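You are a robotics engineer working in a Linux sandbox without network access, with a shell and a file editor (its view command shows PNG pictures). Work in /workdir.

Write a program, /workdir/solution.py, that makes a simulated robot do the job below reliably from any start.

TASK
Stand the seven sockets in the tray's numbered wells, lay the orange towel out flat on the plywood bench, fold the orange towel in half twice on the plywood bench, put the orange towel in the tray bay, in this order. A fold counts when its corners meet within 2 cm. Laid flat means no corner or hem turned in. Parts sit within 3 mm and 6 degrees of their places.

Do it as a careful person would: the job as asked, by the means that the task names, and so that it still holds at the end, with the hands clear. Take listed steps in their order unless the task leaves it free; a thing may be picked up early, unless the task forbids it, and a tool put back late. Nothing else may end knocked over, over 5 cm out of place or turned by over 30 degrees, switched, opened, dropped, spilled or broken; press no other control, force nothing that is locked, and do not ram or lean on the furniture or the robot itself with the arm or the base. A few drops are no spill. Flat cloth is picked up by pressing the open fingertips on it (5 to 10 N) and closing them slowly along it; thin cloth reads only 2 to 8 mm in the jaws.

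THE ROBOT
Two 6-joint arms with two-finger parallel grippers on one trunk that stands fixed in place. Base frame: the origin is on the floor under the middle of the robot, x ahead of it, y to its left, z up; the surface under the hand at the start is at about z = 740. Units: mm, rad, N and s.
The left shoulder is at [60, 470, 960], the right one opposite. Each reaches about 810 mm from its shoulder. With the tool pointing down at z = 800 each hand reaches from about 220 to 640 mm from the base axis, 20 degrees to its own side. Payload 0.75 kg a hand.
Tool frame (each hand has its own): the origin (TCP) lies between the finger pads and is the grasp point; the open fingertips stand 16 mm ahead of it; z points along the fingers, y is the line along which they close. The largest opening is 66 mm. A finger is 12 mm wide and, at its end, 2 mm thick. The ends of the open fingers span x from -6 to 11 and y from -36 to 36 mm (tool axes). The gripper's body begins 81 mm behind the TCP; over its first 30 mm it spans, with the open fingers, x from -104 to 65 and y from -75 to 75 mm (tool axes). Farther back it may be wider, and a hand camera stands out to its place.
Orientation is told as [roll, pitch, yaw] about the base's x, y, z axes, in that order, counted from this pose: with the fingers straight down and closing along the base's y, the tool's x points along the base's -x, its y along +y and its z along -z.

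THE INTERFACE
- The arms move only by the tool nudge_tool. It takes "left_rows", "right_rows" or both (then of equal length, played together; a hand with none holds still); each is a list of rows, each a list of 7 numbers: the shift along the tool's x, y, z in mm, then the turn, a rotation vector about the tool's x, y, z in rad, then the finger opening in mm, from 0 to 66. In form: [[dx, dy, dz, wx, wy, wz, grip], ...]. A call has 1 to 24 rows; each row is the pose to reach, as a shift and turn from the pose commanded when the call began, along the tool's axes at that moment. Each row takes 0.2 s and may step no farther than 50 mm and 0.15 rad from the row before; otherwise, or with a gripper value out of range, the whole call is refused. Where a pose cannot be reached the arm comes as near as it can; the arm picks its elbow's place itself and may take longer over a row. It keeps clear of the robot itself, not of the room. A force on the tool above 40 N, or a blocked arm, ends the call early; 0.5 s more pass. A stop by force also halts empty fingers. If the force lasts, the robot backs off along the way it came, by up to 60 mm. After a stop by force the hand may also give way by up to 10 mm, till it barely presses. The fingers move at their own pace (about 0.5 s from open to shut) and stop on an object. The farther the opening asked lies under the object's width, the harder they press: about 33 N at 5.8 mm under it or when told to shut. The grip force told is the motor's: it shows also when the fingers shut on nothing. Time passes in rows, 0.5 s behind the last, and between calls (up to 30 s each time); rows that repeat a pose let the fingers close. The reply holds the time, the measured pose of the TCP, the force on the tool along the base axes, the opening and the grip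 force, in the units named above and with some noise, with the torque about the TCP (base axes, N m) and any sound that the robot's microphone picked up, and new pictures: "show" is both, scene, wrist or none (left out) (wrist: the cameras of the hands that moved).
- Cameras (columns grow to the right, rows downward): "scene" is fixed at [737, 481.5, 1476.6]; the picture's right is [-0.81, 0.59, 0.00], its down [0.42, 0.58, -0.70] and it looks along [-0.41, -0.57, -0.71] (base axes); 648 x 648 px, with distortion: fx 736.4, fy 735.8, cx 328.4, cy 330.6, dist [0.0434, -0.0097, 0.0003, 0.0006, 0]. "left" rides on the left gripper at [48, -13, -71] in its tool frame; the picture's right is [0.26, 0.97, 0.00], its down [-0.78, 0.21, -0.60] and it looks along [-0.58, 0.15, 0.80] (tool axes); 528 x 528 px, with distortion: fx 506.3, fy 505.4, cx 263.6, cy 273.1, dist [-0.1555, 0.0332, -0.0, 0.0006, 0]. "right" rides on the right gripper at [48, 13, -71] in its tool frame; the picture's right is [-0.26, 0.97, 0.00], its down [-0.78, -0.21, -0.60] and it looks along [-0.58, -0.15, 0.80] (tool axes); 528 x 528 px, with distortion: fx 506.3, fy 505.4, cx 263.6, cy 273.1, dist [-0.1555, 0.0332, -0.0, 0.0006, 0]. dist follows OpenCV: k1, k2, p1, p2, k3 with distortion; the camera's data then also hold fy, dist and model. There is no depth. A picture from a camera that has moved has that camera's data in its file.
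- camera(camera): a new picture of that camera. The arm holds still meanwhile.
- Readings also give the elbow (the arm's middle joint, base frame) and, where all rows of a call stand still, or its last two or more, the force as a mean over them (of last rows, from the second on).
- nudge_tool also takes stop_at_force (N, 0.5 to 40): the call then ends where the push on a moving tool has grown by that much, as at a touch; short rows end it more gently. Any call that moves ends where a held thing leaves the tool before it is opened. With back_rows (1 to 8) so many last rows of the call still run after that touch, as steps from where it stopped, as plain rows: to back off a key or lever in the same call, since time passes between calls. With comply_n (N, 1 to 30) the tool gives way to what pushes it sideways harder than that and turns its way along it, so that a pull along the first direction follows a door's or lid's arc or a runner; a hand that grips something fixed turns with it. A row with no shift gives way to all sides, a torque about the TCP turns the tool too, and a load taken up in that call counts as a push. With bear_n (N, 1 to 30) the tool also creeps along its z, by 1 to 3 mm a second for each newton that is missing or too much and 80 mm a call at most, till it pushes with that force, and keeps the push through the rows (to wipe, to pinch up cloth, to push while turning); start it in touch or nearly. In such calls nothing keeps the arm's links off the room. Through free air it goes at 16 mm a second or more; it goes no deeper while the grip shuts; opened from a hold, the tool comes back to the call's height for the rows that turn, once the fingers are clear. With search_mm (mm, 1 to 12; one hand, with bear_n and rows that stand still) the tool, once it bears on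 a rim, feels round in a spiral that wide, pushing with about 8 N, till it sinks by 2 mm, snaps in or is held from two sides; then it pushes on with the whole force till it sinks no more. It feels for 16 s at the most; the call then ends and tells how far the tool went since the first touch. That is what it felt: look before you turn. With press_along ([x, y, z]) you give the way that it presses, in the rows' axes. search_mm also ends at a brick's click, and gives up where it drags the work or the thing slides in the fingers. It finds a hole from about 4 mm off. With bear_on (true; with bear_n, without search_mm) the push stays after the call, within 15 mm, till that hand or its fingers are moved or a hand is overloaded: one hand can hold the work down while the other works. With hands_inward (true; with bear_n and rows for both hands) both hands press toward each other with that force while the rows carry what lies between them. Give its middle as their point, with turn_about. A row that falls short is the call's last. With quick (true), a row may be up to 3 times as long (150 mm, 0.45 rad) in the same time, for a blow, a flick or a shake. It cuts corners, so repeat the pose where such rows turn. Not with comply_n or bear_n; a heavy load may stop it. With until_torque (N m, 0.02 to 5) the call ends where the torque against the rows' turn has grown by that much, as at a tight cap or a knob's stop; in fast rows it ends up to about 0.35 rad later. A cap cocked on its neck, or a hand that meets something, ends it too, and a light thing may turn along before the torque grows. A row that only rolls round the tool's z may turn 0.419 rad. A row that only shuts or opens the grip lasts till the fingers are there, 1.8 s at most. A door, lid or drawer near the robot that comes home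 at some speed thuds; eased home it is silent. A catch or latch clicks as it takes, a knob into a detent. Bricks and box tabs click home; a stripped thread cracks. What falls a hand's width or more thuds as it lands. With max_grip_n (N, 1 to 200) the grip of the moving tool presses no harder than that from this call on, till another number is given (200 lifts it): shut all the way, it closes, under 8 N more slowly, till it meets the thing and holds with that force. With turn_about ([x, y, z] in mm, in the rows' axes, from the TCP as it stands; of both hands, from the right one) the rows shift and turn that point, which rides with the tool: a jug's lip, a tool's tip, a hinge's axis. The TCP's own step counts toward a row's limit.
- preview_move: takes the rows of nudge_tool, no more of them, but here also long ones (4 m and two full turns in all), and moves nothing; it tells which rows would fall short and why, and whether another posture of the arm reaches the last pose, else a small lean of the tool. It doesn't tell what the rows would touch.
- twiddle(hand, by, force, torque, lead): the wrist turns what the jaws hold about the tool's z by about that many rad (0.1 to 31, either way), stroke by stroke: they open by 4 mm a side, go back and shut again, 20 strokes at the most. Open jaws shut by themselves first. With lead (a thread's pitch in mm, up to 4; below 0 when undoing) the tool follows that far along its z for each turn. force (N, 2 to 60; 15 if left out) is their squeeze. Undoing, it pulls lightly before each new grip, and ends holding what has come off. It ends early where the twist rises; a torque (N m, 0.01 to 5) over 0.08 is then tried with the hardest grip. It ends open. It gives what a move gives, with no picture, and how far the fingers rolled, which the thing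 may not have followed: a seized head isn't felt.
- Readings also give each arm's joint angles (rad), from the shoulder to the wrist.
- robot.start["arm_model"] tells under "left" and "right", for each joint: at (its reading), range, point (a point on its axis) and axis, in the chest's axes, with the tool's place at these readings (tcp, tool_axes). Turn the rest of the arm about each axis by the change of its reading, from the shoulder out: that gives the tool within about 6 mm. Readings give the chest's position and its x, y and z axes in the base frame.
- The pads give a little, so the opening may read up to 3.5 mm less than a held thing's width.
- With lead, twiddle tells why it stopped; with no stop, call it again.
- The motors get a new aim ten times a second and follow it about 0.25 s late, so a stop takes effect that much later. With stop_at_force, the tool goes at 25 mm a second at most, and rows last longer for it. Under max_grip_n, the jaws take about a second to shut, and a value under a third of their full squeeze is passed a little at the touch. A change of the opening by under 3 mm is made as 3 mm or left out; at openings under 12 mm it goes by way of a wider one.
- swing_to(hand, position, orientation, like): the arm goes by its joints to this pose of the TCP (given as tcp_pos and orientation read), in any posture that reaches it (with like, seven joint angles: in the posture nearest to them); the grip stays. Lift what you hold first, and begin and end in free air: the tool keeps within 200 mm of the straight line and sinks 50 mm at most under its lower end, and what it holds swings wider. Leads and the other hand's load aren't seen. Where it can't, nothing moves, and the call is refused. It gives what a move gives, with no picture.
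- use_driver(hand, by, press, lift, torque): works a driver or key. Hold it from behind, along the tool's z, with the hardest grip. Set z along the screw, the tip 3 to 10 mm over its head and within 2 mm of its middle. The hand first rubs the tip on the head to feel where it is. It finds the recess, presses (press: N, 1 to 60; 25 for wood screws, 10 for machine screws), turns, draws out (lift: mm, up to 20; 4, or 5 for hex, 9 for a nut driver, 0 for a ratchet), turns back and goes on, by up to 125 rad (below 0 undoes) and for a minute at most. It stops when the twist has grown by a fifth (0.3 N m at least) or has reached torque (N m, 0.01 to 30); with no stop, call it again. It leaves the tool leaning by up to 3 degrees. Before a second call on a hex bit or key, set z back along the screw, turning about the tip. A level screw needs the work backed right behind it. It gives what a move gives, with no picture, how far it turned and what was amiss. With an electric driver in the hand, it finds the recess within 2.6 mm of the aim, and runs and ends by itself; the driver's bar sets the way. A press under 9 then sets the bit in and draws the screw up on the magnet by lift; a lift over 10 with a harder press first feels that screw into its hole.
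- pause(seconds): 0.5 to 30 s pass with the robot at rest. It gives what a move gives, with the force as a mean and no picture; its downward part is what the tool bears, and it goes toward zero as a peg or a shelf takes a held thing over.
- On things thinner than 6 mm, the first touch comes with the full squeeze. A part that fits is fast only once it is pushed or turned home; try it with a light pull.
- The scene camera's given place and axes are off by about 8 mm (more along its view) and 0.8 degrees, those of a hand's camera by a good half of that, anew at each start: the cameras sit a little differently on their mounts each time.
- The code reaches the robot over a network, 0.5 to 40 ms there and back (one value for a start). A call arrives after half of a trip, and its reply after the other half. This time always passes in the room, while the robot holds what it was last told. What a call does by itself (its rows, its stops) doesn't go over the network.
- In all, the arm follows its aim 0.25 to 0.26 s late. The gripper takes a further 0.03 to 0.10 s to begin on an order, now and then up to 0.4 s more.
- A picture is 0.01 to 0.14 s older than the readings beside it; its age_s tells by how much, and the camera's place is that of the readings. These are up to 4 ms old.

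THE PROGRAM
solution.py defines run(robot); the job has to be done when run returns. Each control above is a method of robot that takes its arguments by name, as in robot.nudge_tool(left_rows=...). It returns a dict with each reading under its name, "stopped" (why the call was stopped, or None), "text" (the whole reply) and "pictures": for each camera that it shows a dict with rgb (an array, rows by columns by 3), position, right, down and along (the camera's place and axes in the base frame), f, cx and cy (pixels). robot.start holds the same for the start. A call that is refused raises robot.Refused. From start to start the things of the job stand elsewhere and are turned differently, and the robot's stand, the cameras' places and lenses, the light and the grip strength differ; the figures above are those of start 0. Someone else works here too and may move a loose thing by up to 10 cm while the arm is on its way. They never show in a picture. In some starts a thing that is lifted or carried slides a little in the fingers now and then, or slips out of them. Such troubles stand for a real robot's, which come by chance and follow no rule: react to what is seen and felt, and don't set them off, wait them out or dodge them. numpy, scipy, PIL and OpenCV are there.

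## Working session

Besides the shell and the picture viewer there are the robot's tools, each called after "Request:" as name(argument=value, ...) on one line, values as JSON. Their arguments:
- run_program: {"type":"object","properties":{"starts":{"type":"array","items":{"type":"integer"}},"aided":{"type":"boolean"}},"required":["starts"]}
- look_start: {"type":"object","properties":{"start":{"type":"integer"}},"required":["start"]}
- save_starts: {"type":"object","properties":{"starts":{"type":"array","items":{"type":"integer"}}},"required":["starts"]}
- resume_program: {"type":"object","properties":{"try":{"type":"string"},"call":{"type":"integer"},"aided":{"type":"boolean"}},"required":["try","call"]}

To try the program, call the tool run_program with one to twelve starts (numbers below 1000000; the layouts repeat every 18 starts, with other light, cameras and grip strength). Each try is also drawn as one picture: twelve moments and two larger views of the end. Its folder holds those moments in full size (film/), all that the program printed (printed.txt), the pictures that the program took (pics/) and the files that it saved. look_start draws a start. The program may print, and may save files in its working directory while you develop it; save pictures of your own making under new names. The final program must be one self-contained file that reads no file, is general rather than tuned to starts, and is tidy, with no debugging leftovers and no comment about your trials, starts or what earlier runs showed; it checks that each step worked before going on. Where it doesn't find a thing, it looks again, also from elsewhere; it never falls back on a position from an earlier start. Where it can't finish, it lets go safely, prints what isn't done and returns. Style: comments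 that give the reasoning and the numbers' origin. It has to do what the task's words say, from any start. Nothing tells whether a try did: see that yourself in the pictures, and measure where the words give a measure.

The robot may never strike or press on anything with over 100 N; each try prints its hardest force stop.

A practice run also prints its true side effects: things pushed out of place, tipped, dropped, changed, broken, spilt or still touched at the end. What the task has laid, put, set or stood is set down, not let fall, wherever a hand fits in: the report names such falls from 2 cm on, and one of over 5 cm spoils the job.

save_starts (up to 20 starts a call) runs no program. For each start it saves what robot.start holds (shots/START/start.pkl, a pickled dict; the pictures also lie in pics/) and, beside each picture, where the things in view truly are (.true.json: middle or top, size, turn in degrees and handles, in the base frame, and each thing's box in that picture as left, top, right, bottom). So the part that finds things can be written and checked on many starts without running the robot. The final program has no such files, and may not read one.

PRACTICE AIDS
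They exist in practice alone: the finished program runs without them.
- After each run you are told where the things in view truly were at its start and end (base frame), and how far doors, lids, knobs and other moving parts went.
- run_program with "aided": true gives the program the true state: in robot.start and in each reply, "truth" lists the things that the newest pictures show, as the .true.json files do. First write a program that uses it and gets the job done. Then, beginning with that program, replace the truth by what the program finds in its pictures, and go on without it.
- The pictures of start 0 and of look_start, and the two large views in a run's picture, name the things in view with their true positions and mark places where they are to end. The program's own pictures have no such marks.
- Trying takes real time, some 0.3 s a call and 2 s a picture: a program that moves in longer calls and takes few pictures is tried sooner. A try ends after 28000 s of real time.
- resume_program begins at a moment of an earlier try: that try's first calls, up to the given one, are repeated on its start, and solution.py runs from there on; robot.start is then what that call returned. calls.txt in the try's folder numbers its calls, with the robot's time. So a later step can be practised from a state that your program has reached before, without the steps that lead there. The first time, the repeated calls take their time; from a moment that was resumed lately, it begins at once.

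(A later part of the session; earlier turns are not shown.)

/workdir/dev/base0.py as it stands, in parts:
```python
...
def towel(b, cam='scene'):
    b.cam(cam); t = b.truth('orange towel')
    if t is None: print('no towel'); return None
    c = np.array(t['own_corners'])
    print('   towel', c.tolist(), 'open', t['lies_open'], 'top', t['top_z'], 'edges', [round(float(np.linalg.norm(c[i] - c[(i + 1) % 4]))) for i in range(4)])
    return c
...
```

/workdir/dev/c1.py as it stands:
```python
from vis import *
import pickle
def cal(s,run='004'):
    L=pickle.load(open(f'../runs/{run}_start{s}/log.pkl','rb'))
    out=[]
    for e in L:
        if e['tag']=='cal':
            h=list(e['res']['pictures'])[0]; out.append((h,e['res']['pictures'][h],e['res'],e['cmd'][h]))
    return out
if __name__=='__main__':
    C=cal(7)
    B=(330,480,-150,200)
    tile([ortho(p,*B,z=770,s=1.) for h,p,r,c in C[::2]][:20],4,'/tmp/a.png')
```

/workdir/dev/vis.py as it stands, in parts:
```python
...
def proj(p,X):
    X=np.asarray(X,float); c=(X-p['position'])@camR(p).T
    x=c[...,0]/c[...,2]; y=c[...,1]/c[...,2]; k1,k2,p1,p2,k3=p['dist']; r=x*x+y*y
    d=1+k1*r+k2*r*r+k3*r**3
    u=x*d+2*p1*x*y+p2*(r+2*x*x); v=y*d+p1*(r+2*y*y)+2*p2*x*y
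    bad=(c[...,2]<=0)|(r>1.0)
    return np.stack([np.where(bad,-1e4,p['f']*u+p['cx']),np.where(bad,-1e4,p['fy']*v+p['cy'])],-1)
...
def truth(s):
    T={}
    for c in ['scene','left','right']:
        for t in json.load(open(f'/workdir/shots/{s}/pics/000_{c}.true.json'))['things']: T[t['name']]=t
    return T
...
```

View /tmp/a.png

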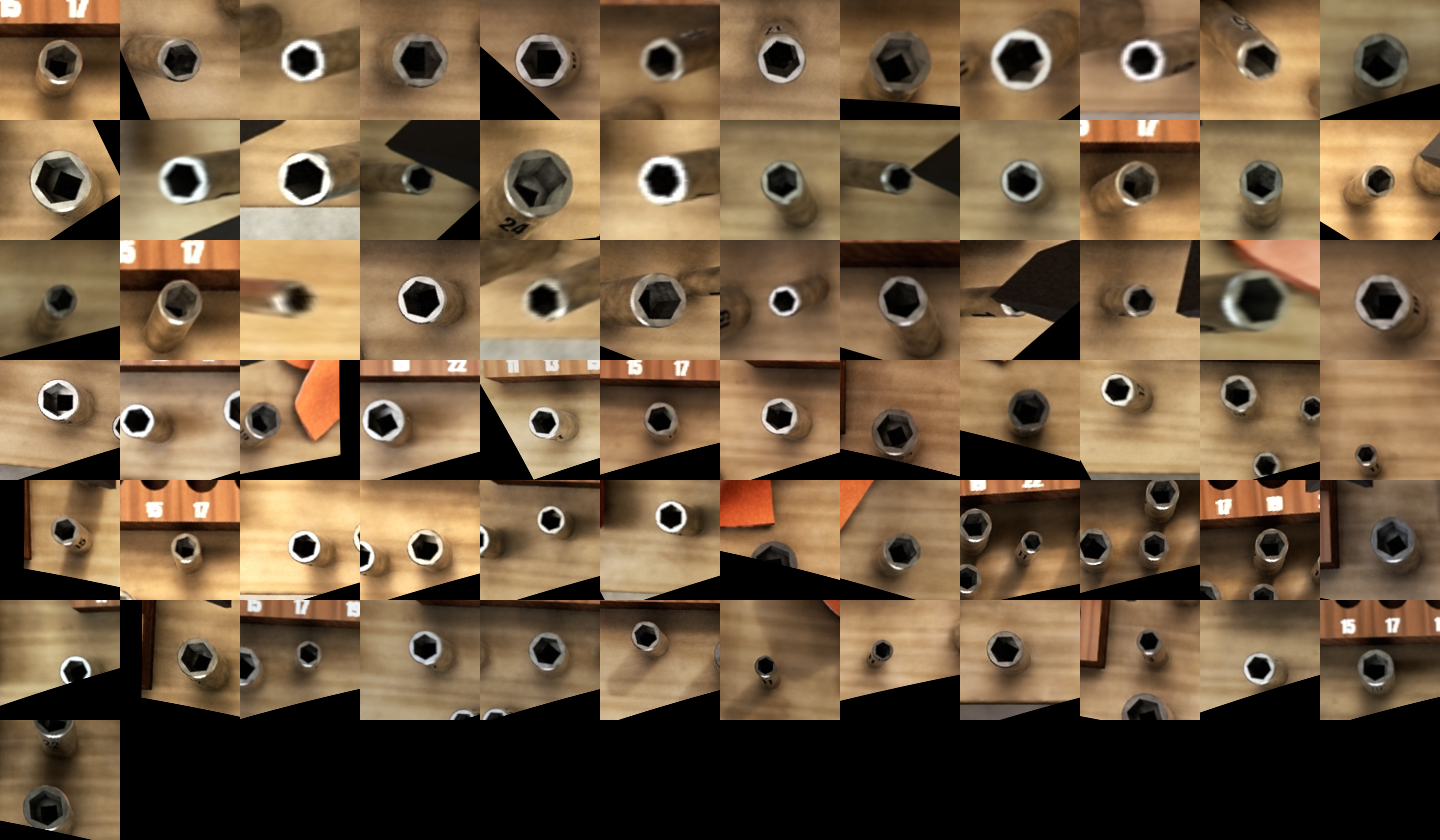

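```bash
mkdir -p /workdir/src && cd /workdir/src && cat > a_geometry.py <<'EOF'
import cv2
import numpy as np
from scipy import ndimage
from scipy.optimize import least_squares
from scipy.spatial.transform import Rotation

# ======================================================================================
# Geometry and pictures
# ======================================================================================

BENCH = 740.0                       # height of the bench top; calibration takes up any offset
TIP = 16.0                          # the fingertips stand this far ahead of the TCP
OPEN = 66.0                         # largest opening of the fingers
UP = np.array([0.0, 0.0, 1.0])
FINGERS_DOWN = np.diag([-1.0, 1.0, -1.0])   # tool axes (columns) at roll = pitch = yaw = 0


class Stuck(Exception):
    """A step cannot be finished; the text says why."""


def norm(v):
    return float(np.linalg.norm(v))


def unit(v):
    return np.asarray(v, float) / max(norm(v), 1e-9)


def turn(vector):
    """Rotation matrix of a rotation vector."""
    return cv2.Rodrigues(np.array(vector, float))[0]


def turn_vector(matrix):
    return Rotation.from_matrix(matrix).as_rotvec()


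def heading(angle):
    """Level unit vector at this angle from the base's x."""
    return np.array([np.cos(angle), np.sin(angle), 0.0])


def bearing(v):
    return float(np.arctan2(v[1], v[0]))


def wrap(angle, period=2 * np.pi):
    return (angle + period / 2) % period - period / 2


def at(xy, z):
    return np.array([xy[0], xy[1], z], float)


def tool_axes(yaw, lean=0.0, towards=None):
    """Fingers down and turned by yaw, then leant so that they point towards a bearing.

    Leaning towards the yaw itself (the default) keeps the closing line level.
    """
    towards = yaw if towards is None else towards
    return turn(lean * heading(towards - np.pi / 2)) @ turn(yaw * UP) @ FINGERS_DOWN


def lean_and_yaw(axes):
    """The inverse of tool_axes: the lean as a rotation vector, and the yaw."""
    swing = np.cross(-UP, axes[:, 2])
    lean = unit(swing) * np.arctan2(norm(swing), -axes[2, 2])
    return lean, bearing((turn(-lean) @ axes @ FINGERS_DOWN)[:, 0])


class View:
    """A picture with its camera's place (pos), axes (rows: right, down, along) and lens."""

    def __init__(self, data):
        self.rgb = np.asarray(data["rgb"])
        self.pos = np.array(data["position"], float)
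        self.axes = Rotation.from_matrix([data["right"], data["down"], data["along"]]).as_matrix()
        self.focal = np.array([data["f"], data.get("fy", data["f"])], float)
        self.centre = np.array([data["cx"], data["cy"]], float)
        self.dist = np.array(data.get("dist", np.zeros(5)), float)
        self.free = np.ones(self.rgb.shape[:2], bool)   # False where the fingers hide the room

    def placed(self, pos, axes):
        other = object.__new__(View)
        other.__dict__.update(self.__dict__, pos=pos, axes=axes)
        return other

    def moved(self, step, pivot):
        """The camera turned by step[:3] about pivot and shifted by step[3:]."""
        spin = turn(step[:3])
        return self.placed(pivot + spin @ (self.pos - pivot) + step[3:], self.axes @ spin.T)

    def project(self, points):
        """Pixels of points; those behind the camera or far off its axis land far outside."""
        local = (np.asarray(points, float) - self.pos) @ self.axes.T
        depth = np.maximum(local[..., 2], 1e-3)
        x, y = local[..., 0] / depth, local[..., 1] / depth
        outside = x * x + y * y > 1.0
        x, y = np.where(outside, 0, x), np.where(outside, 0, y)
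        k1, k2, p1, p2, k3 = self.dist
        r = x * x + y * y
        bulge = 1 + r * (k1 + r * (k2 + r * k3))
        bent = np.stack([x * bulge + 2 * p1 * x * y + p2 * (r + 2 * x * x),
                         y * bulge + 2 * p2 * x * y + p1 * (r + 2 * y * y)], -1)
        return np.where(outside[..., None], -1e4, bent * self.focal + self.centre)

    def rays(self, pixels):
        bent = (np.reshape(pixels, (-1, 1, 2)) - self.centre) / self.focal
        flat = cv2.undistortPoints(bent.astype(float), np.eye(3), self.dist)[:, 0]
        return (np.c_[flat, np.ones(len(flat))] @ self.axes).reshape(np.shape(pixels)[:-1] + (3,))

    def hit(self, pixels, z):
        """Where the pixels' rays meet the level plane at height z."""
        rays = self.rays(pixels)
        return self.pos + rays * (z - self.pos[2]) / rays[..., 2:]

    def sees(self, pixels, margin=2):
        rows, columns = self.free.shape
        u, v = np.moveaxis(np.rint(pixels).astype(int), -1, 0)
        inside = (u >= margin) & (u < columns - margin) & (v >= margin) & (v < rows - margin)
        return inside & self.free[np.clip(v, 0, rows - 1), np.clip(u, 0, columns - 1)]

    def resample(self, points, image=None):
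        """The picture (or a map of its size) at a grid of points, and which of them it shows."""
        pixels = self.project(points).astype(np.float32)
        image = self.rgb if image is None else image
        values = cv2.remap(image, pixels[..., 0], pixels[..., 1], cv2.INTER_LINEAR,
                           borderMode=cv2.BORDER_REPLICATE)
        return values, self.sees(pixels)

    def grey(self):
        grey = cv2.GaussianBlur(self.rgb.astype(np.float32) @ np.float32([0.45, 0.35, 0.2]), (0, 0), 0.7)
        return grey / max(float(np.median(grey[self.free])), 20.0)

    def redness(self, blur=1.0):
        """Hue between yellow (0) and red (1): about 0.4 for plywood, 0.65 for tray and towel."""
        r, g, b = cv2.split(cv2.GaussianBlur(self.rgb.astype(np.float32), (0, 0), blur))
        return np.clip((r - g) / np.maximum(r - b, 0.15 * r + 4), 0, 1)


class Grid:
    """A rectangle of the bench, sampled so that map[i, j] lies at low + step * (i, j)."""

    def __init__(self, low, high, step):
        self.low, self.step = np.array(low[:2], float), step
        self.shape = tuple(int(n) for n in np.ceil((np.array(high[:2]) - self.low) / step) + 1)

    def points(self, z):
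        xy = self.place(np.stack(np.indices(self.shape), -1))
        return np.dstack([xy, np.full(self.shape, float(z))])

    def place(self, index):
        return self.low + self.step * np.asarray(index, float)

    def index(self, points):
        return (np.asarray(points)[..., :2] - self.low) / self.step

    def read(self, values, points, outside=0.0):
        index = np.moveaxis(np.atleast_2d(self.index(points)), -1, 0)
        found = ndimage.map_coordinates(np.asarray(values, np.float32), index, order=1, cval=outside)
        return found.reshape(np.shape(points)[:-1])


def find_edges(view, image, points, normals, reach, rising=True):
    """Look across a model's outline, up to reach pixels to either side, for the picture's edge.

    normals are the outline's normals in space. With rising, only edges where the image grows
    along them count. Returns the edges' pixels, the normals in the picture and the edges'
    strength (0 where there is none).
    """
    pixels = view.project(points)
    sight = points - view.pos
    tangent = view.project(points + 0.3 * np.cross(normals, np.cross(normals, np.cross(sight, normals)) * 0 + UP)) - pixels
    return pixels, tangent
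EOF
python3 - <<'EOF'
s=open('/workdir/src/a_geometry.py').read()
s=s[:s.index('def find_edges')]
s+='''class Outline:
    """Sample points of a model's edges, each with the edge's direction and a way across it."""

    def __init__(self):
        self.points, self.along, self.across = np.zeros((3, 0, 3))

    def add(self, points, along, across):
        self.points = np.vstack([self.points, points])
        self.along = np.vstack([self.along, np.broadcast_to(along, np.shape(points))])
        self.across = np.vstack([self.across, np.broadcast_to(across, np.shape(points))])

    def line(self, a, b, across, count, trim=0.08):
        part = np.linspace(trim, 1 - trim, count)[:, None]
        self.add((1 - part) * a + part * b, unit(np.subtract(b, a)), across)

    def circle(self, centre, radius, count, axes=np.eye(3)):
        angle = np.arange(count) * 2 * np.pi / count
        out = np.c_[np.cos(angle), np.sin(angle), 0 * angle] @ axes.T
        self.add(centre + radius * out, np.cross(axes[:, 2], out), out)

    def seek(self, view, image, reach, rising=True):
        """Look across each point, up to reach pixels either way, for the image's edge.

        With rising, only edges count at which the image grows in the direction across.
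        Returns the edges' pixels, their normals and their strength (0 where there is none).
        """
        pixels = view.project(self.points)
        tangent = view.project(self.points + 0.3 * self.along) - pixels
        normal = tangent[:, ::-1] * [1, -1] / (np.linalg.norm(tangent, axis=1)[:, None] + 1e-9)
        side = ((view.project(self.points + 0.3 * self.across) - pixels) * normal).sum(1)
        normal *= np.sign(side)[:, None]
        offsets = np.arange(-reach - 1.5, reach + 1.6, 0.5)
        probes = pixels[:, None] + offsets[:, None] * normal[:, None]
        slide = normal[:, None, ::-1] * [1, -1]     # averaging along the edge quietens the grain
        profile = sum(ndimage.map_coordinates(image, np.moveaxis(probes + k * slide, -1, 0)[::-1], order=1)
                      for k in (-1, 0, 1)) / 3
        slope = profile[:, 4:] - profile[:, :-4]
        slope = slope if rising else np.abs(slope)
        rows, peak = np.arange(len(slope)), slope[:, 1:-1].argmax(1) + 1
        before, top, after = slope[rows, peak - 1], slope[rows, peak], slope[rows, peak + 1]
        fine = np.clip(0.5 * (before - after) / (before - 2 * top + after - 1e-9), -1, 1)
        offset = offsets[peak + 2] + 0.5 * fine
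        found = view.sees(probes[:, 0]) & view.sees(probes[:, -1]) & (top >= before) & (top >= after)
        return pixels + offset[:, None] * normal, normal, np.where(found, np.maximum(top, 0), 0)


def robust_fit(misses, prior, width, rounds=4):
    """Parameters near zero that make misses(parameters) small, ignoring misses beyond width.

    prior holds each parameter's standard deviation. Returns the parameters, the misses that
    remain and the information matrix of the data alone.
    """
    prior = np.asarray(prior, float)
    first = misses(np.zeros(len(prior)))
    slopes = np.array([(misses(1e-2 * step) - first) / 1e-2 for step in np.diag(prior)]).T
    found, left = np.zeros(len(prior)), first
    for stage in np.geomspace(2.0, 1.0, rounds):
        weight = 1 / (1 + (left / (width * stage)) ** 2) ** 2 / max(width, 1.0) ** 2
        information = slopes.T @ (slopes * weight[:, None])
        found = -np.linalg.solve(information + np.eye(len(prior)), slopes.T @ (first * weight))
        left = first + slopes @ found
    return found * prior, left, information / np.outer(prior, prior)


'''
open('/workdir/src/a_geometry.py','w').write(s)
EOF
cat > b_arm.py <<'EOF'
# ======================================================================================
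# The arms
# ======================================================================================

# Tool axes (columns) in the frame of the last link, whose x runs along the fingers.
LINK_TO_TOOL = np.array([[0.0, 0, 1], [0, 1, 0], [-1, 0, 0]])
X_AXIS, Y_AXIS = np.eye(3)[:2]
ROW_MM, ROW_RAD, ROWS = 46.0, 0.135, 24     # a little under nudge_tool's limits

# What lies between the readings and the truth, with the spread to be expected of each.
# Shoulder and elbow are nearly true; the degrees that the tool is off come from the wrist.
JOINTS, TOOL_SHIFT, BASE_SHIFT, CAMERA_TURN = slice(0, 6), slice(6, 9), slice(9, 12), slice(12, 15)
ERROR_SPREAD = np.r_[[0.01] * 3, [0.04] * 3, [5.0] * 3, 3.0, 3.0, 6.0, [0.007] * 3]


class Arm:
    """One arm's kinematics, calibration and last command.

    Poses are (position, axes) of the TCP. A read pose is one as the motors tell it; all
    other poses are true ones, in the frame that the calibration shares between the cameras.
    """

    def __init__(self, name, start):
        self.name = name
        self.side = 1 if name == "left" else -1
        model = start["arm_model"][name]
        shoulder, elbow, wrist = (np.array(model["point"][j]) for j in (1, 3, 5))
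        self.shoulder = np.array(start["chest position"]) + shoulder @ np.array(start["chest axes"])
        self.upper, self.fore, self.hand = norm(elbow - shoulder), norm(wrist - elbow), norm(model["tcp"] - wrist)
        self.errors = np.zeros(len(ERROR_SPREAD))
        self.note(start)
        self.command = self.read
        self.grip = OPEN
        # The camera's given mount, and its place as the fingertips in its pictures tell it.
        view = View(start["pictures"][name])
        self.mount_pos = self.read[1].T @ (view.pos - self.read[0])
        self.mount_axes = view.axes @ self.read[1]
        self.camera_pos = self.mount_pos.copy()
        self.finger_mask = None

    def note(self, reply):
        def field(key):
            return reply[f"{self.name}_{key}"]
        axes = Rotation.from_euler("xyz", field("orientation")).as_matrix() @ FINGERS_DOWN
        self.read = (np.array(field("tcp_pos"), float), axes)
        self.gap = float(field("finger_gap"))
        self.force = np.array(field("ft_force"), float)

    def angles(self, pos, axes):
        """Swing, rise of upper arm and forearm, and the wrist's roll, bend and spin."""
        wrist = pos - self.hand * axes[:, 2] - self.shoulder
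        span = min(norm(wrist), self.upper + self.fore - 0.01)
        rise = np.arctan2(wrist[2], norm(wrist[:2]))

        def corner(near, far):
            return np.arccos(np.clip((near ** 2 + span ** 2 - far ** 2) / (2 * near * span), -1, 1))
        swing, fore = bearing(wrist), rise - corner(self.fore, self.upper)
        m = (turn(swing * UP) @ turn(-fore * Y_AXIS)).T @ axes @ LINK_TO_TOOL.T
        return np.array([swing, rise + corner(self.upper, self.fore), fore, np.arctan2(m[1, 0], -m[2, 0]),
                         np.arccos(np.clip(m[0, 0], -1, 1)), np.arctan2(m[0, 1], m[0, 2])])

    def forward(self, angles):
        swing, upper, fore, roll, bend, spin = angles
        out = self.upper * np.cos(upper) + self.fore * np.cos(fore)
        wrist = out * heading(swing) + (self.upper * np.sin(upper) + self.fore * np.sin(fore)) * UP
        axes = (turn(swing * UP) @ turn(-fore * Y_AXIS) @ turn(roll * X_AXIS) @ turn(bend * Y_AXIS)
                @ turn(spin * X_AXIS) @ LINK_TO_TOOL)
        return self.shoulder + wrist + self.hand * axes[:, 2], axes

    def true_pose(self, read, errors=None):
        errors = self.errors if errors is None else errors
        pos, axes = self.forward(self.angles(*read) + errors[JOINTS])
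        return pos + axes @ errors[TOOL_SHIFT] + errors[BASE_SHIFT], axes

    def read_pose(self, pos, axes):
        pos = pos - axes @ self.errors[TOOL_SHIFT] - self.errors[BASE_SHIFT]
        return self.forward(self.angles(pos, axes) - self.errors[JOINTS])

    @property
    def pose(self):
        """Where the tool is."""
        return self.true_pose(self.read)

    @property
    def goal(self):
        """Where the tool is told to be; the soft joints stop some millimetres off it."""
        return self.true_pose(self.command)

    @property
    def tip(self):
        pos, axes = self.pose
        return pos + TIP * axes[:, 2]

    def calibrated(self, view, errors=None):
        """A picture of this hand's camera, with the camera at its true place."""
        errors = self.errors if errors is None else errors
        axes = view.axes.T @ self.mount_axes
        pos, axes = self.true_pose((view.pos - axes @ self.mount_pos, axes), errors)
        return view.placed(pos + axes @ self.camera_pos, self.mount_axes @ turn(errors[CAMERA_TURN]) @ axes.T)

    def outward(self, point):
        """Bearing of a point as seen from the shoulder."""
        return bearing(at(point, 0) - self.shoulder)

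    def reaches(self, pos, axes, slack=20.0):
        """True if the pose leaves the elbow some slack and the wrist clear of its limits.

        The wrist bends by 2.2 rad and spins by 3.05 rad at most; nearly straight, its two
        rolls fall together and would swing wildly.
        """
        span = norm(pos - axes @ (self.errors[TOOL_SHIFT] + self.hand * UP) - self.errors[BASE_SHIFT] - self.shoulder)
        if not 200 < span < self.upper + self.fore - slack:
            return False
        roll, bend, spin = self.angles(pos, axes)[3:]
        return abs(roll) < 1.3 and 0.25 < bend < 2.05 and abs(spin) < 2.85

    def holding_pose(self, tip, yaw, towards=None, least=0.0, most=1.4, slack=20.0):
        """The most upright pose that brings the fingertips to a point, or None."""
        for lean in np.arange(least, most + 1e-6, 0.02):
            axes = tool_axes(yaw, lean, towards)
            if self.reaches(tip - TIP * axes[:, 2], axes, slack):
                return tip - TIP * axes[:, 2], axes
        return None

    def glide(self, start, end, step=ROW_MM, count=None):
        """Poses along a straight line; the spin keeps within the wrist's range on the way."""
        (lean_a, yaw_a), (lean_b, yaw_b) = lean_and_yaw(start[1]), lean_and_yaw(end[1])
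        out_a, out_b = self.outward(start[0]), self.outward(end[0])
        yaw_a, yaw_b = out_a + wrap(yaw_a - out_a), out_b + wrap(yaw_b - out_b)
        sweep = np.hypot(norm(lean_b - lean_a), 1.15 * (yaw_b - yaw_a))
        count = count or max(1, int(np.ceil(max(norm(end[0] - start[0]) / step, sweep / (0.9 * ROW_RAD)))))
        return [(start[0] + k * (end[0] - start[0]),
                 turn(lean_a + k * (lean_b - lean_a)) @ turn((yaw_a + k * (yaw_b - yaw_a)) * UP) @ FINGERS_DOWN)
                for k in np.arange(1, count + 1) / count]


class Hands:
    """Moves the two arms to true poses and takes calibrated pictures."""

    def __init__(self, robot):
        self.robot = robot
        self.left, self.right = Arm("left", robot.start), Arm("right", robot.start)
        self.arms = (self.left, self.right)
        self.scene_place = None     # the scene camera's true place and axes, once known

    def other(self, arm):
        return self.right if arm is self.left else self.left

    def note(self, reply):
        for arm in self.arms:
            arm.note(reply)
        return reply

    def play(self, paths, grips=None, **options):
        """Run the arms through lists of poses, together. Returns why it stopped, or None.

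        grips gives an arm's new opening, as one number or as one for each pose.
        """
        count = max(len(path) for path in paths.values())
        plans = {}
        for arm, path in paths.items():
            grip = np.broadcast_to((grips or {}).get(arm, arm.grip), len(path))
            plan = [(arm.read_pose(*pose), float(np.clip(g, 0, OPEN))) for pose, g in zip(path, grip)]
            plans[arm] = plan + plan[-1:] * (count - len(plan))
        plans = self.within_limits(plans)
        for first in range(0, len(next(iter(plans.values()))), ROWS):
            rows = {}
            for arm, plan in plans.items():
                pos, axes = arm.command
                rows[arm.name + "_rows"] = [
                    [*map(float, axes.T @ (p - pos)), *map(float, turn_vector(axes.T @ a)), grip]
                    for (p, a), grip in plan[first:first + ROWS]]
                arm.command, arm.grip = plan[first:first + ROWS][-1]
            reply = self.note(self.robot.nudge_tool(**rows, **options))
            dbg_move(self, plans, reply, options)  #DBG
            if reply["stopped"]:
                for arm in plans:       # a stop leaves the command where the tool is
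                    arm.command = arm.read
                return reply["stopped"]
        return None

    @staticmethod
    def within_limits(plans):
        """Cut rows that are too long into equal parts, alike for both arms."""
        last = {arm: arm.command for arm in plans}
        out = {arm: [] for arm in plans}
        for rows in zip(*plans.values()):
            steps = {arm: (pose[0] - last[arm][0], turn_vector(pose[1] @ last[arm][1].T))
                     for arm, (pose, _) in zip(plans, rows)}
            parts = 1 + int(max(max(norm(shift) / 49.5, norm(spin) / 0.148) for shift, spin in steps.values()))
            for arm, (pose, grip) in zip(plans, rows):
                shift, spin = steps[arm]
                out[arm] += [((last[arm][0] + k * shift, turn(k * spin) @ last[arm][1]), grip)
                             for k in np.arange(1, parts + 1) / parts]
                last[arm] = pose
        return out

    def move(self, arm, *poses, grip=None, step=ROW_MM, **options):
        """Move one arm in straight lines through the poses."""
        path = [arm.goal]
        for pose in poses:
            path += arm.glide(path[-1], pose, step)
        return self.play({arm: path[1:]}, None if grip is None else {arm: grip}, **options)

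    def shift(self, arm, offset, **options):
        pos, axes = arm.goal
        return self.move(arm, (pos + offset, axes), **options)

    def set_grip(self, arm, grip, rows=1, **options):
        return self.play({arm: [arm.goal] * rows}, {arm: grip}, **options)

    def wait(self, seconds):
        self.note(self.robot.pause(seconds=seconds))

    def picture(self, camera):
        return View(self.robot.camera(camera=camera)["pictures"][camera])

    def look(self, arm):
        view = arm.calibrated(self.picture(arm.name))
        if arm.finger_mask is not None and arm.gap > OPEN - 2:
            view.free = ~arm.finger_mask
        return view

    def look_scene(self):
        view = self.picture("scene")
        return view.placed(*self.scene_place) if self.scene_place else view


EOF
cat > c_tray.py <<'EOF'
# ======================================================================================
# The tray, and calibration on it
# ======================================================================================

# The tray, measured in pictures. Its frame lies on the bench under its middle, with x from
# the row of wells to the bay and y towards the smallest well.
SIZES = (11, 13, 15, 17, 19, 22, 24)
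TRAY_HALF = np.array([135.0, 145.0])
TRAY_WALL_TOP, TRAY_ROW_TOP, TRAY_FLOOR, TRAY_WALL = 40.0, 22.2, 8.0, 8.0
TRAY_ROW_END, WELL_X, LABEL_X = -77.0, -99.0, -126.0
WELL_Y = dict(zip(SIZES, (120.7, 89.55, 55.5, 18.5, -21.5, -64.65, -111.25)))
WELL_RADIUS = dict(zip(SIZES, (8.8, 10.1, 11.6, 13.1, 14.6, 16.3, 18.0)))


class Tray:
    """Where the tray stands."""

    def __init__(self, x, y, yaw):
        self.pos, self.yaw, self.axes = np.array([x, y, BENCH]), yaw, turn(yaw * UP)

    def place(self, *local):
        return self.pos + self.axes @ np.array(local, float)

    def local(self, points):
        return (np.asarray(points) - self.pos) @ self.axes

    def well(self, size):
        return self.place(WELL_X, WELL_Y[size], TRAY_ROW_TOP)

    def distance(self, points):
        """How far points lie outside the tray, seen from above (below 0: inside)."""
        over = np.abs((np.asarray(points)[..., :2] - self.pos[:2]) @ self.axes[:2, :2]) - TRAY_HALF
        return np.linalg.norm(np.maximum(over, 0), axis=-1) + np.minimum(over.max(-1), 0)

    def rims(self, sizes, count=24):
        outline = Outline()
        for size in sizes:
            outline.circle(self.well(size), WELL_RADIUS[size], count)
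        return outline

    def silhouette(self, eye):
        """The tray's edges against the bench: a side's foot if the side shows, else its top."""
        (x, y), eye, outline = TRAY_HALF, self.local(eye), Outline()
        sides = [((-x, -y), (-x, y), (1, 0), TRAY_ROW_TOP, 30), ((x, -y), (x, y), (-1, 0), TRAY_WALL_TOP, 30)]
        for s in (-1, 1):
            sides += [((-x, s * y), (TRAY_ROW_END - 10, s * y), (0, -s), TRAY_ROW_TOP, 6),
                      ((TRAY_ROW_END, s * y), (x, s * y), (0, -s), TRAY_WALL_TOP, 22)]
        for a, b, inward, top, count in sides:
            z = 0.0 if (eye[:2] - a) @ inward < 0 else top
            outline.line(self.place(*a, z), self.place(*b, z), self.axes @ at(inward, 0), count, 0.04)
        return outline


def match_row(view, near, reach, yaws, scales=(1.0,), filled=()):
    """Search a rectified picture for the dark wells and the white numbers beside them.

    Returns the match's score, the tray and the scale at which it appears.
    """
    grid = Grid(near[:2] - reach - 162, near[:2] + reach + 162, 1.5)
    grey, seen = view.resample(grid.points(BENCH + TRAY_ROW_TOP), np.log(view.grey() + 0.15))
    seen = seen.astype(np.float32)
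    grey = seen * (grey - cv2.GaussianBlur(grey * seen, (0, 0), 9) / (cv2.GaussianBlur(seen, (0, 0), 9) + 1e-3))
    grey = np.clip(grey, -0.6, 0.6)
    half = int(160 / grid.step)
    best = (-np.inf,)
    for yaw in yaws:
        for scale in scales:
            pattern = np.zeros((2 * half + 1, 2 * half + 1), np.float32)
            for size in SIZES:
                radius = WELL_RADIUS[size]
                spots = [] if size in filled else [(WELL_X, radius + 5, 0.7), (WELL_X, radius, -1.0)]
                for x, spot, value in spots + [(LABEL_X, 10, -0.5), (LABEL_X, 6, 1.5)]:
                    i, j, _ = 16 * (half + turn(yaw * UP) @ [x - WELL_X, WELL_Y[size], 0] * scale / grid.step)
                    cv2.circle(pattern, (int(j), int(i)), int(16 * spot * scale / grid.step), value, -1, cv2.LINE_8, 4)
            scores = cv2.matchTemplate(grey, pattern, cv2.TM_CCORR) / np.abs(pattern).sum()
            index = np.unravel_index(scores.argmax(), scores.shape)
            if scores[index] > best[0]:
                middle = grid.place(np.add(index, half)) - WELL_X * heading(yaw)[:2]
                best = (float(scores[index]), Tray(*middle, yaw), scale)
    return best


def fit_to_tray(view, tray, reaches, prior, wells=SIZES):
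    """Move the camera until the tray's edges fall on those in its picture.

    prior is the spread of the camera's turn and shift. Returns the view, the information on
    these six (about the row's middle) and the number of outline points that agree.
    """
    grey, redness, pivot = view.grey(), view.redness(), tray.well(17)
    rims, total = tray.rims(wells), np.zeros(6)
    prior = np.repeat(prior, 3) if len(prior) == 2 else np.asarray(prior)
    start = view
    for reach in reaches:
        sides = tray.silhouette(view.pos)
        found = [rims.seek(view, grey, reach), sides.seek(view, redness, reach)]
        good = np.r_[found[0][2] > 0.06, found[1][2] > 0.03]
        points = np.vstack([rims.points, sides.points])[good]
        pixels, normals = (np.vstack([f[k] for f in found])[good] for k in (0, 1))
        # Hue edges are softer than the wells' rims and lean towards the darker side.
        trust = np.r_[np.ones(len(rims.points)), np.full(len(sides.points), 0.6)][good]
        base = ((view.project(points) - pixels) * normals).sum(1) * trust
        slopes = np.array([(((view.moved(1e-2 * step, pivot).project(points) - pixels) * normals).sum(1) * trust - base)
                           / (1e-2 * step.sum()) for step in np.diag(prior)]).T
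        step, left, information = robust_step(base, slopes, prior, total, reach / 3)
        total += step
        view = start.moved(total, pivot)
    return view, information, int((np.abs(left) < 1.0).sum())
EOF
python3 - <<'EOF'
import re
s=open('/workdir/src/a_geometry.py').read()
s=s[:s.index('def robust_fit')]
s+='''def robust_fit(misses, start, spread, width):
    """Improve parameters so that misses(parameters), in pixels, vanish.

    Misses well beyond width count as outliers; spread is how far from zero each parameter is
    expected. Returns the parameters, the misses left and the data's information matrix.
    """
    first = misses(start)
    slopes = np.array([(misses(start + 1e-2 * step) - first) / 1e-2 for step in np.diag(spread)]).T
    left = first
    for stage in (2.0, 1.5, 1.2, 1.0, 1.0):
        weight = 1 / (1 + (left / (width * stage)) ** 2) ** 2
        information = slopes.T @ (slopes * weight[:, None])
        step = -np.linalg.solve(information + np.eye(len(start)), slopes.T @ (first * weight) + start / spread)
        left = first + slopes @ step
    return start + step * spread, left, information / np.outer(spread, spread)


'''
open('/workdir/src/a_geometry.py','w').write(s)
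s=open('/workdir/src/c_tray.py').read()
s=s[:s.index('def fit_to_tray')]
s+='''def fit_to_tray(view, tray, reaches, spread, wells=SIZES):
    """Move the camera until the tray's edges fall on those in its picture.

    spread is how far the camera may be off, as a turn about the row's middle and a shift.
    Returns the view, the information on these six and the number of edge points that agree.
    """
    grey, redness, pivot = view.grey(), view.redness(), tray.well(17)
    rims, step = tray.rims(wells), np.zeros(6)
    for reach in reaches:
        current = view.moved(step, pivot)
        sides = tray.silhouette(current.pos)
        found = [rims.seek(current, grey, reach), sides.seek(current, redness, reach)]
        good = np.r_[found[0][2] > 0.08, found[1][2] > 0.04]
        points = np.vstack([rims.points, sides.points])[good]
        pixels, normals = (np.vstack([f[k] for f in found])[good] for k in (0, 1))
        # Edges of hue are softer than the wells' rims and lean towards their darker side.
        trust = np.r_[np.ones(len(rims.points)), np.full(len(sides.points), 0.6)][good]

        def misses(s):
            return ((view.moved(s, pivot).project(points) - pixels) * normals).sum(1) * trust
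        step, left, information = robust_fit(misses, step, np.asarray(spread, float), max(reach / 2.5, 1.0))
    return view.moved(step, pivot), information, int((np.abs(left) < 1.0).sum())


def snap_to_tray(view, tray):
    """Find the true place of a camera that is known only within some degrees, or None."""
    yaws = tray.yaw + np.radians(np.arange(-10, 10.1, 1.25))
    score, seen, scale = match_row(view, tray.well(17) - tray.axes[:, 1] * WELL_Y[17], 55, yaws, (0.96, 1.0, 1.04))
    if score < 0.06:
        return None
    back = turn((tray.yaw - seen.yaw) * UP)
    there, here = (t.place(WELL_X, 0, TRAY_ROW_TOP) for t in (seen, tray))
    view = view.placed(here + back @ (view.pos - there) / scale, view.axes @ back.T)
    return fit_to_tray(view, tray, (14, 10, 7, 5, 3, 2), [0.06] * 3 + [8.0] * 3)


def fit_fingertips(arm, views):
    """Find the camera's place on the hand, and the fingers' mask, from the open fingers.

    The black fingers are what stays dark in every picture. Each ends in an edge 10.4 mm wide,
    from which its far flank flares by 5.5 mm in 30 mm (measured in pictures).
    """
    brightest = cv2.GaussianBlur(np.max([v.rgb for v in views], 0).mean(2).astype(np.float32), (0, 0), 1.0)
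    dark, light = np.percentile(brightest, [12, 50])
    image = np.clip((brightest - dark) / (0.7 * (light - dark)), 0, 1)
    outline = Outline()
    for s in (-1, 1):
        near, far = np.array([5.2, s * OPEN / 2, TIP]), np.array([-5.2, s * OPEN / 2, TIP])
        outline.line(near, far, UP, 12, 0.15)
        outline.line(far, far + [-5.5, 0, -30], -X_AXIS, 12, 0.15)
        outline.line(near, near + [0, s * 10.8, -10], UP, 10, 0.15)
    view, shift = views[0].placed(arm.mount_pos, arm.mount_axes), np.zeros(3)
    for reach in (50, 35, 20, 12, 8, 5, 3):
        pixels, normals, strength = outline.seek(view.placed(arm.mount_pos + shift, view.axes), image, reach)
        good = strength > 0.15

        def misses(s):
            return ((view.project(outline.points - s) - pixels) * normals).sum(1)[good]
        shift, left, _ = robust_fit(misses, shift, np.full(3, 5.0), max(reach / 1.5, 3.0))
    if (np.abs(left) < 3).sum() >= 25:
        arm.camera_pos = arm.mount_pos + shift
    labels = ndimage.label(image < 0.6)[0]
    roots = np.setdiff1d(labels[-1], [0])       # the fingers enter at the picture's lower edge
    arm.finger_mask = ndimage.binary_dilation(ndimage.binary_fill_holes(np.isin(labels, roots)), iterations=5)
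    dbg("fingers", arm.name, shift, (np.abs(left) < 3).sum(), np.median(np.abs(left)), arm.finger_mask.mean())  #DBG


def solve_calibration(arms, tray, sightings):
    """Fit both arms' errors and the tray's place to the cameras' places as the tray tells them.

    A sighting is (arm, view as read, view fitted to the tray, information of that fit).
    """
    count, pivot = len(ERROR_SPREAD), tray.well(17)
    # No constant errors explain a picture better than this: 0.05 degrees and 0.25 mm.
    floor = np.diag(np.repeat([1e-3, 0.25], 3) ** 2)
    weights = [np.linalg.cholesky(np.linalg.inv(np.linalg.inv(s[3] / 4 + 1e-6 * np.eye(6)) + floor)).T
               for s in sightings]

    def misses(x):
        out = [x[:-3]]
        for (arm, read, fitted, _), weight in zip(sightings, weights):
            first = count * arms.index(arm)
            model = arm.calibrated(read, x[first:first + count] * ERROR_SPREAD)
            model = model.moved(np.r_[0, 0, -x[-1] / 100, 0, 0, 0], tray.pos + at(x[-3:-1], 0))
            spin = fitted.axes.T @ model.axes
            shift = fitted.pos - pivot - spin @ (model.pos - at(x[-3:-1], 0) - pivot)
            miss = weight @ np.r_[turn_vector(spin), shift]
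            out.append(miss / (1 + (miss @ miss / 60) ** 0.5 * (x[:-3].any())) ** 0.5)
        return np.concatenate(out)
    start = np.r_[np.concatenate([arm.errors / ERROR_SPREAD for arm in arms]), 0, 0, 0]
    result = least_squares(misses, start, diff_step=None, max_nfev=12)
    for k, arm in enumerate(arms):
        arm.errors = result.x[count * k:count * (k + 1)] * ERROR_SPREAD
    each = np.linalg.norm(result.fun[2 * count:].reshape(-1, 6), axis=1)
    return Tray(*(tray.pos[:2] + result.x[-3:-1]), tray.yaw + result.x[-1] / 100), each


'''
s=s.replace("out.append(miss / (1 + (miss @ miss / 60) ** 0.5 * (x[:-3].any())) ** 0.5)","out.append(miss / (1 + miss @ miss / 30) ** 0.25)   # a bad fit must not sway the rest")
s=s.replace("least_squares(misses, start, diff_step=None, max_nfev=12)","least_squares(misses, start, max_nfev=25, xtol=1e-3)")
open('/workdir/src/c_tray.py','w').write(s)
EOF
cat > /workdir/dev/lib.py <<'EOF'
import glob, sys, pickle, json, time
import numpy as np
np.set_printoptions(precision=2, suppress=True, linewidth=200)
def dbg(*a): 
    if VERB[0]: print(*a)
VERB=[True]
def dbg_move(*a): pass
def dbg_pic(*a,**k): pass
def dbg_img(*a,**k): pass
for f in sorted(glob.glob('/workdir/src/[a-y]_*.py')): exec(compile(open(f).read(), f, 'exec'))
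from vis import tile, start, truth, loadpic
EOF
cd ../dev; cat > t1.py <<'EOF'
from lib import *
from c1 import cal
for s in range(18):
    v=View(start(s)['pictures']['scene']);t0=time.time()
    sc,tray,_=match_row(v,np.array([420.,100,0]),300,np.radians(np.arange(-30,31,2.)))
    f,info,n=fit_to_tray(v,tray,(4,3,2),[.015]*3+[8.]*3)
    print(s,round(sc,3),tray.pos-truth(s)['call-out tray']['centre'],round(np.degrees(tray.yaw),1),n,round(time.time()-t0,2))
for s in (7,13,0):
    st=start(s);arms=(Arm('left',st),Arm('right',st));A={a.name:a for a in arms}
    v=View(st['pictures']['scene']);sc,tray,_=match_row(v,np.array([420.,100,0]),300,np.radians(np.arange(-30,31,2.)))
    C=cal(s);S=[];t0=time.time()
    for a in arms:
        vs=[View(p) for h,p,r,c in C if h==a.name][:7]; fit_fingertips(a,vs)
        for v in vs:
            v.free=~a.finger_mask; r=snap_to_tray(a.calibrated(v),tray)
            if r and r[2]>80: S.append((a,v,r[0],r[1]))
            else: print('fail',r and r[2])
    for it in range(2):
        tray,each=solve_calibration(arms,tray,S);print(tray.pos,np.degrees(tray.yaw),each,time.time()-t0)
        S=[(a,v,*fit_to_tray(a.calibrated(v),tray,(4,3,2),[.01]*3+[3.]*3)[:2]) for a,v,_,_ in S]
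    for a in arms:
        print(a.name,np.degrees(a.errors[:6]),a.errors[6:12],np.degrees(a.errors[12:]))
        E=[]
        for h,p,r,c in [c for c in C if c[0]==a.name][7:]:
            v=View(p);v.free=~a.finger_mask;v=a.calibrated(v);f,info,n=fit_to_tray(v,tray,(4,3,2),[.01]*3+[3.]*3)
            sp=f.axes.T@v.axes;pv=tray.well(17);E.append(np.r_[np.degrees(turn_vector(sp)),f.pos-pv-sp@(v.pos-pv),n])
        E=np.array(E);print('   test rms',np.sqrt((E**2).mean(0)))
EOF
python3 t1.py
```

```text
0 0.372 [  5.    8.5 -20. ] 0.0 261 0.17
1 0.316 [ -5.5   7.5 -20. ] 0.0 255 0.15
2 0.304 [  6.  -7. -20.] 0.0 263 0.15
3 0.364 [  5.    5.5 -20. ] 0.0 278 0.14
4 0.359 [-11.5  -6.  -20. ] 0.0 270 0.14
5 0.385 [-14.5   8.  -20. ] 0.0 271 0.14
6 0.298 [  2.    7.5 -20. ] 0.0 272 0.14
7 0.371 [  2.   -2.5 -20. ] 0.0 276 0.14
8 0.379 [ -2.5   2.5 -20. ] 0.0 282 0.14
9 0.328 [-13.  -13.5 -20. ] 0.0 254 0.15
10 0.343 [  6.5   7.  -20. ] 0.0 277 0.14
11 0.4 [  9.    2.5 -20. ] 0.0 225 0.14
12 0.369 [ -4.   -0.5 -20. ] 0.0 280 0.15
13 0.377 [ 10.94   7.04 -20.  ] -2.0 271 0.15
14 0.382 [-22.5  -1.  -20. ] 0.0 281 0.15
15 0.372 [ -2.5   1.5 -20. ] 0.0 273 0.14
16 0.35 [-14.5 -18.5 -20. ] 0.0 282 0.15
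17 0.387 [  3.   -8.5 -20. ] 0.0 275 0.14
fingers left [-6.01  4.64  0.73] 68 0.7144925329908272 0.11511062327823691
fingers right [-1.77 -6.84 -1.47] 67 0.38830019201090604 0.13437643480257117
[503.29  21.23 740.  ] -0.0866650820032297 [0.78 0.62 0.57 0.53 1.01 0.88 0.75 1.09 0.81 0.63 0.5  1.15 0.81 0.44] 2.3229594230651855
[503.25  21.22 740.  ] -0.08493286071378563 [0.73 0.61 0.55 0.54 0.94 0.87 0.75 1.01 0.76 0.59 0.52 1.15 0.81 0.44] 2.652597665786743
left [-0.31  0.25  0.1   0.57 -0.58 -0.41] [ 4.11 -0.87  1.86  0.7  -1.39 -0.81] [ 0.43 -0.    0.01]
   test rms [  0.06   0.13   0.04   0.27   0.25   0.24 230.07]
right [ 0.73 -0.18 -0.16 -2.99  0.03 -3.31] [ 3.84  0.51 -0.14 -0.7   1.39 -0.91] [0.02 0.51 0.1 ]
   test rms [  0.08   0.08   0.03   0.28   0.16   0.26 211.  ]
fingers left [-3.43  3.68 -5.36] 50 0.7590551637062835 0.1065771349862259
fingers right [-2.7  -0.6  -3.99] 64 0.5976527620085705 0.10810161271808999
[504.44  75.75 740.  ] 0.27101624431429805 [1.04 1.05 0.52 0.81 0.93 0.76 0.3  0.54 1.01 0.87 0.72 0.47 0.65 0.78] 2.3089470863342285
[504.47  75.77 740.  ] 0.2700301206881234 [1.02 1.03 0.53 0.8  0.82 0.78 0.27 0.45 1.02 0.8  0.71 0.39 0.61 0.53] 2.6381757259368896
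left [0.1  0.24 0.18 1.15 0.48 2.16] [ 2.24  0.31  0.46 -0.01 -0.46 -2.38] [-0.29 -0.02 -0.06]
   test rms [  0.1    0.12   0.02   0.18   0.19   0.26 232.07]
right [-0.1  -0.17  0.39  0.54 -0.8  -2.97] [ 5.54  0.78  0.37  0.01  0.46 -1.51] [0.04 0.3  0.09]
   test rms [  0.13   0.15   0.06   0.2    0.28   0.21 215.8 ]
fingers left [-5.71  8.29  3.41] 60 0.3954376562528251 0.13423654155188247
fingers right [-2.86  3.17 -5.5 ] 61 0.55755035068595 0.09603492309458218
[505.03 123.9  740.  ] 0.010619102855134567 [23.99  4.75  3.5   1.3   3.02  1.17  1.27  1.03  0.93  1.18  0.94  1.86  1.46  1.1 ] 2.511540174484253
[506.1  121.68 740.  ] -0.030703749526109412 [1.36 1.27 1.46 0.97 0.95 0.61 1.19 0.94 0.86 1.24 0.92 1.64 1.56 1.15] 2.989701271057129
left [ 0.17  0.12  0.67 -1.12 -0.41 -5.41] [ 2.04  0.31 -0.4  -0.67  0.09 -2.39] [-0.09 -0.36  0.17]
   test rms [  0.1    0.17   0.05   0.17   0.18   0.16 222.92]
right [-0.57 -0.21  0.05  0.66 -0.07  0.93] [ 5.28  0.07  0.54  0.67 -0.09 -1.  ] [-0.04  0.07 -0.04]
   test rms [  0.15   0.22   0.08   0.38   0.27   0.3  213.32]
```

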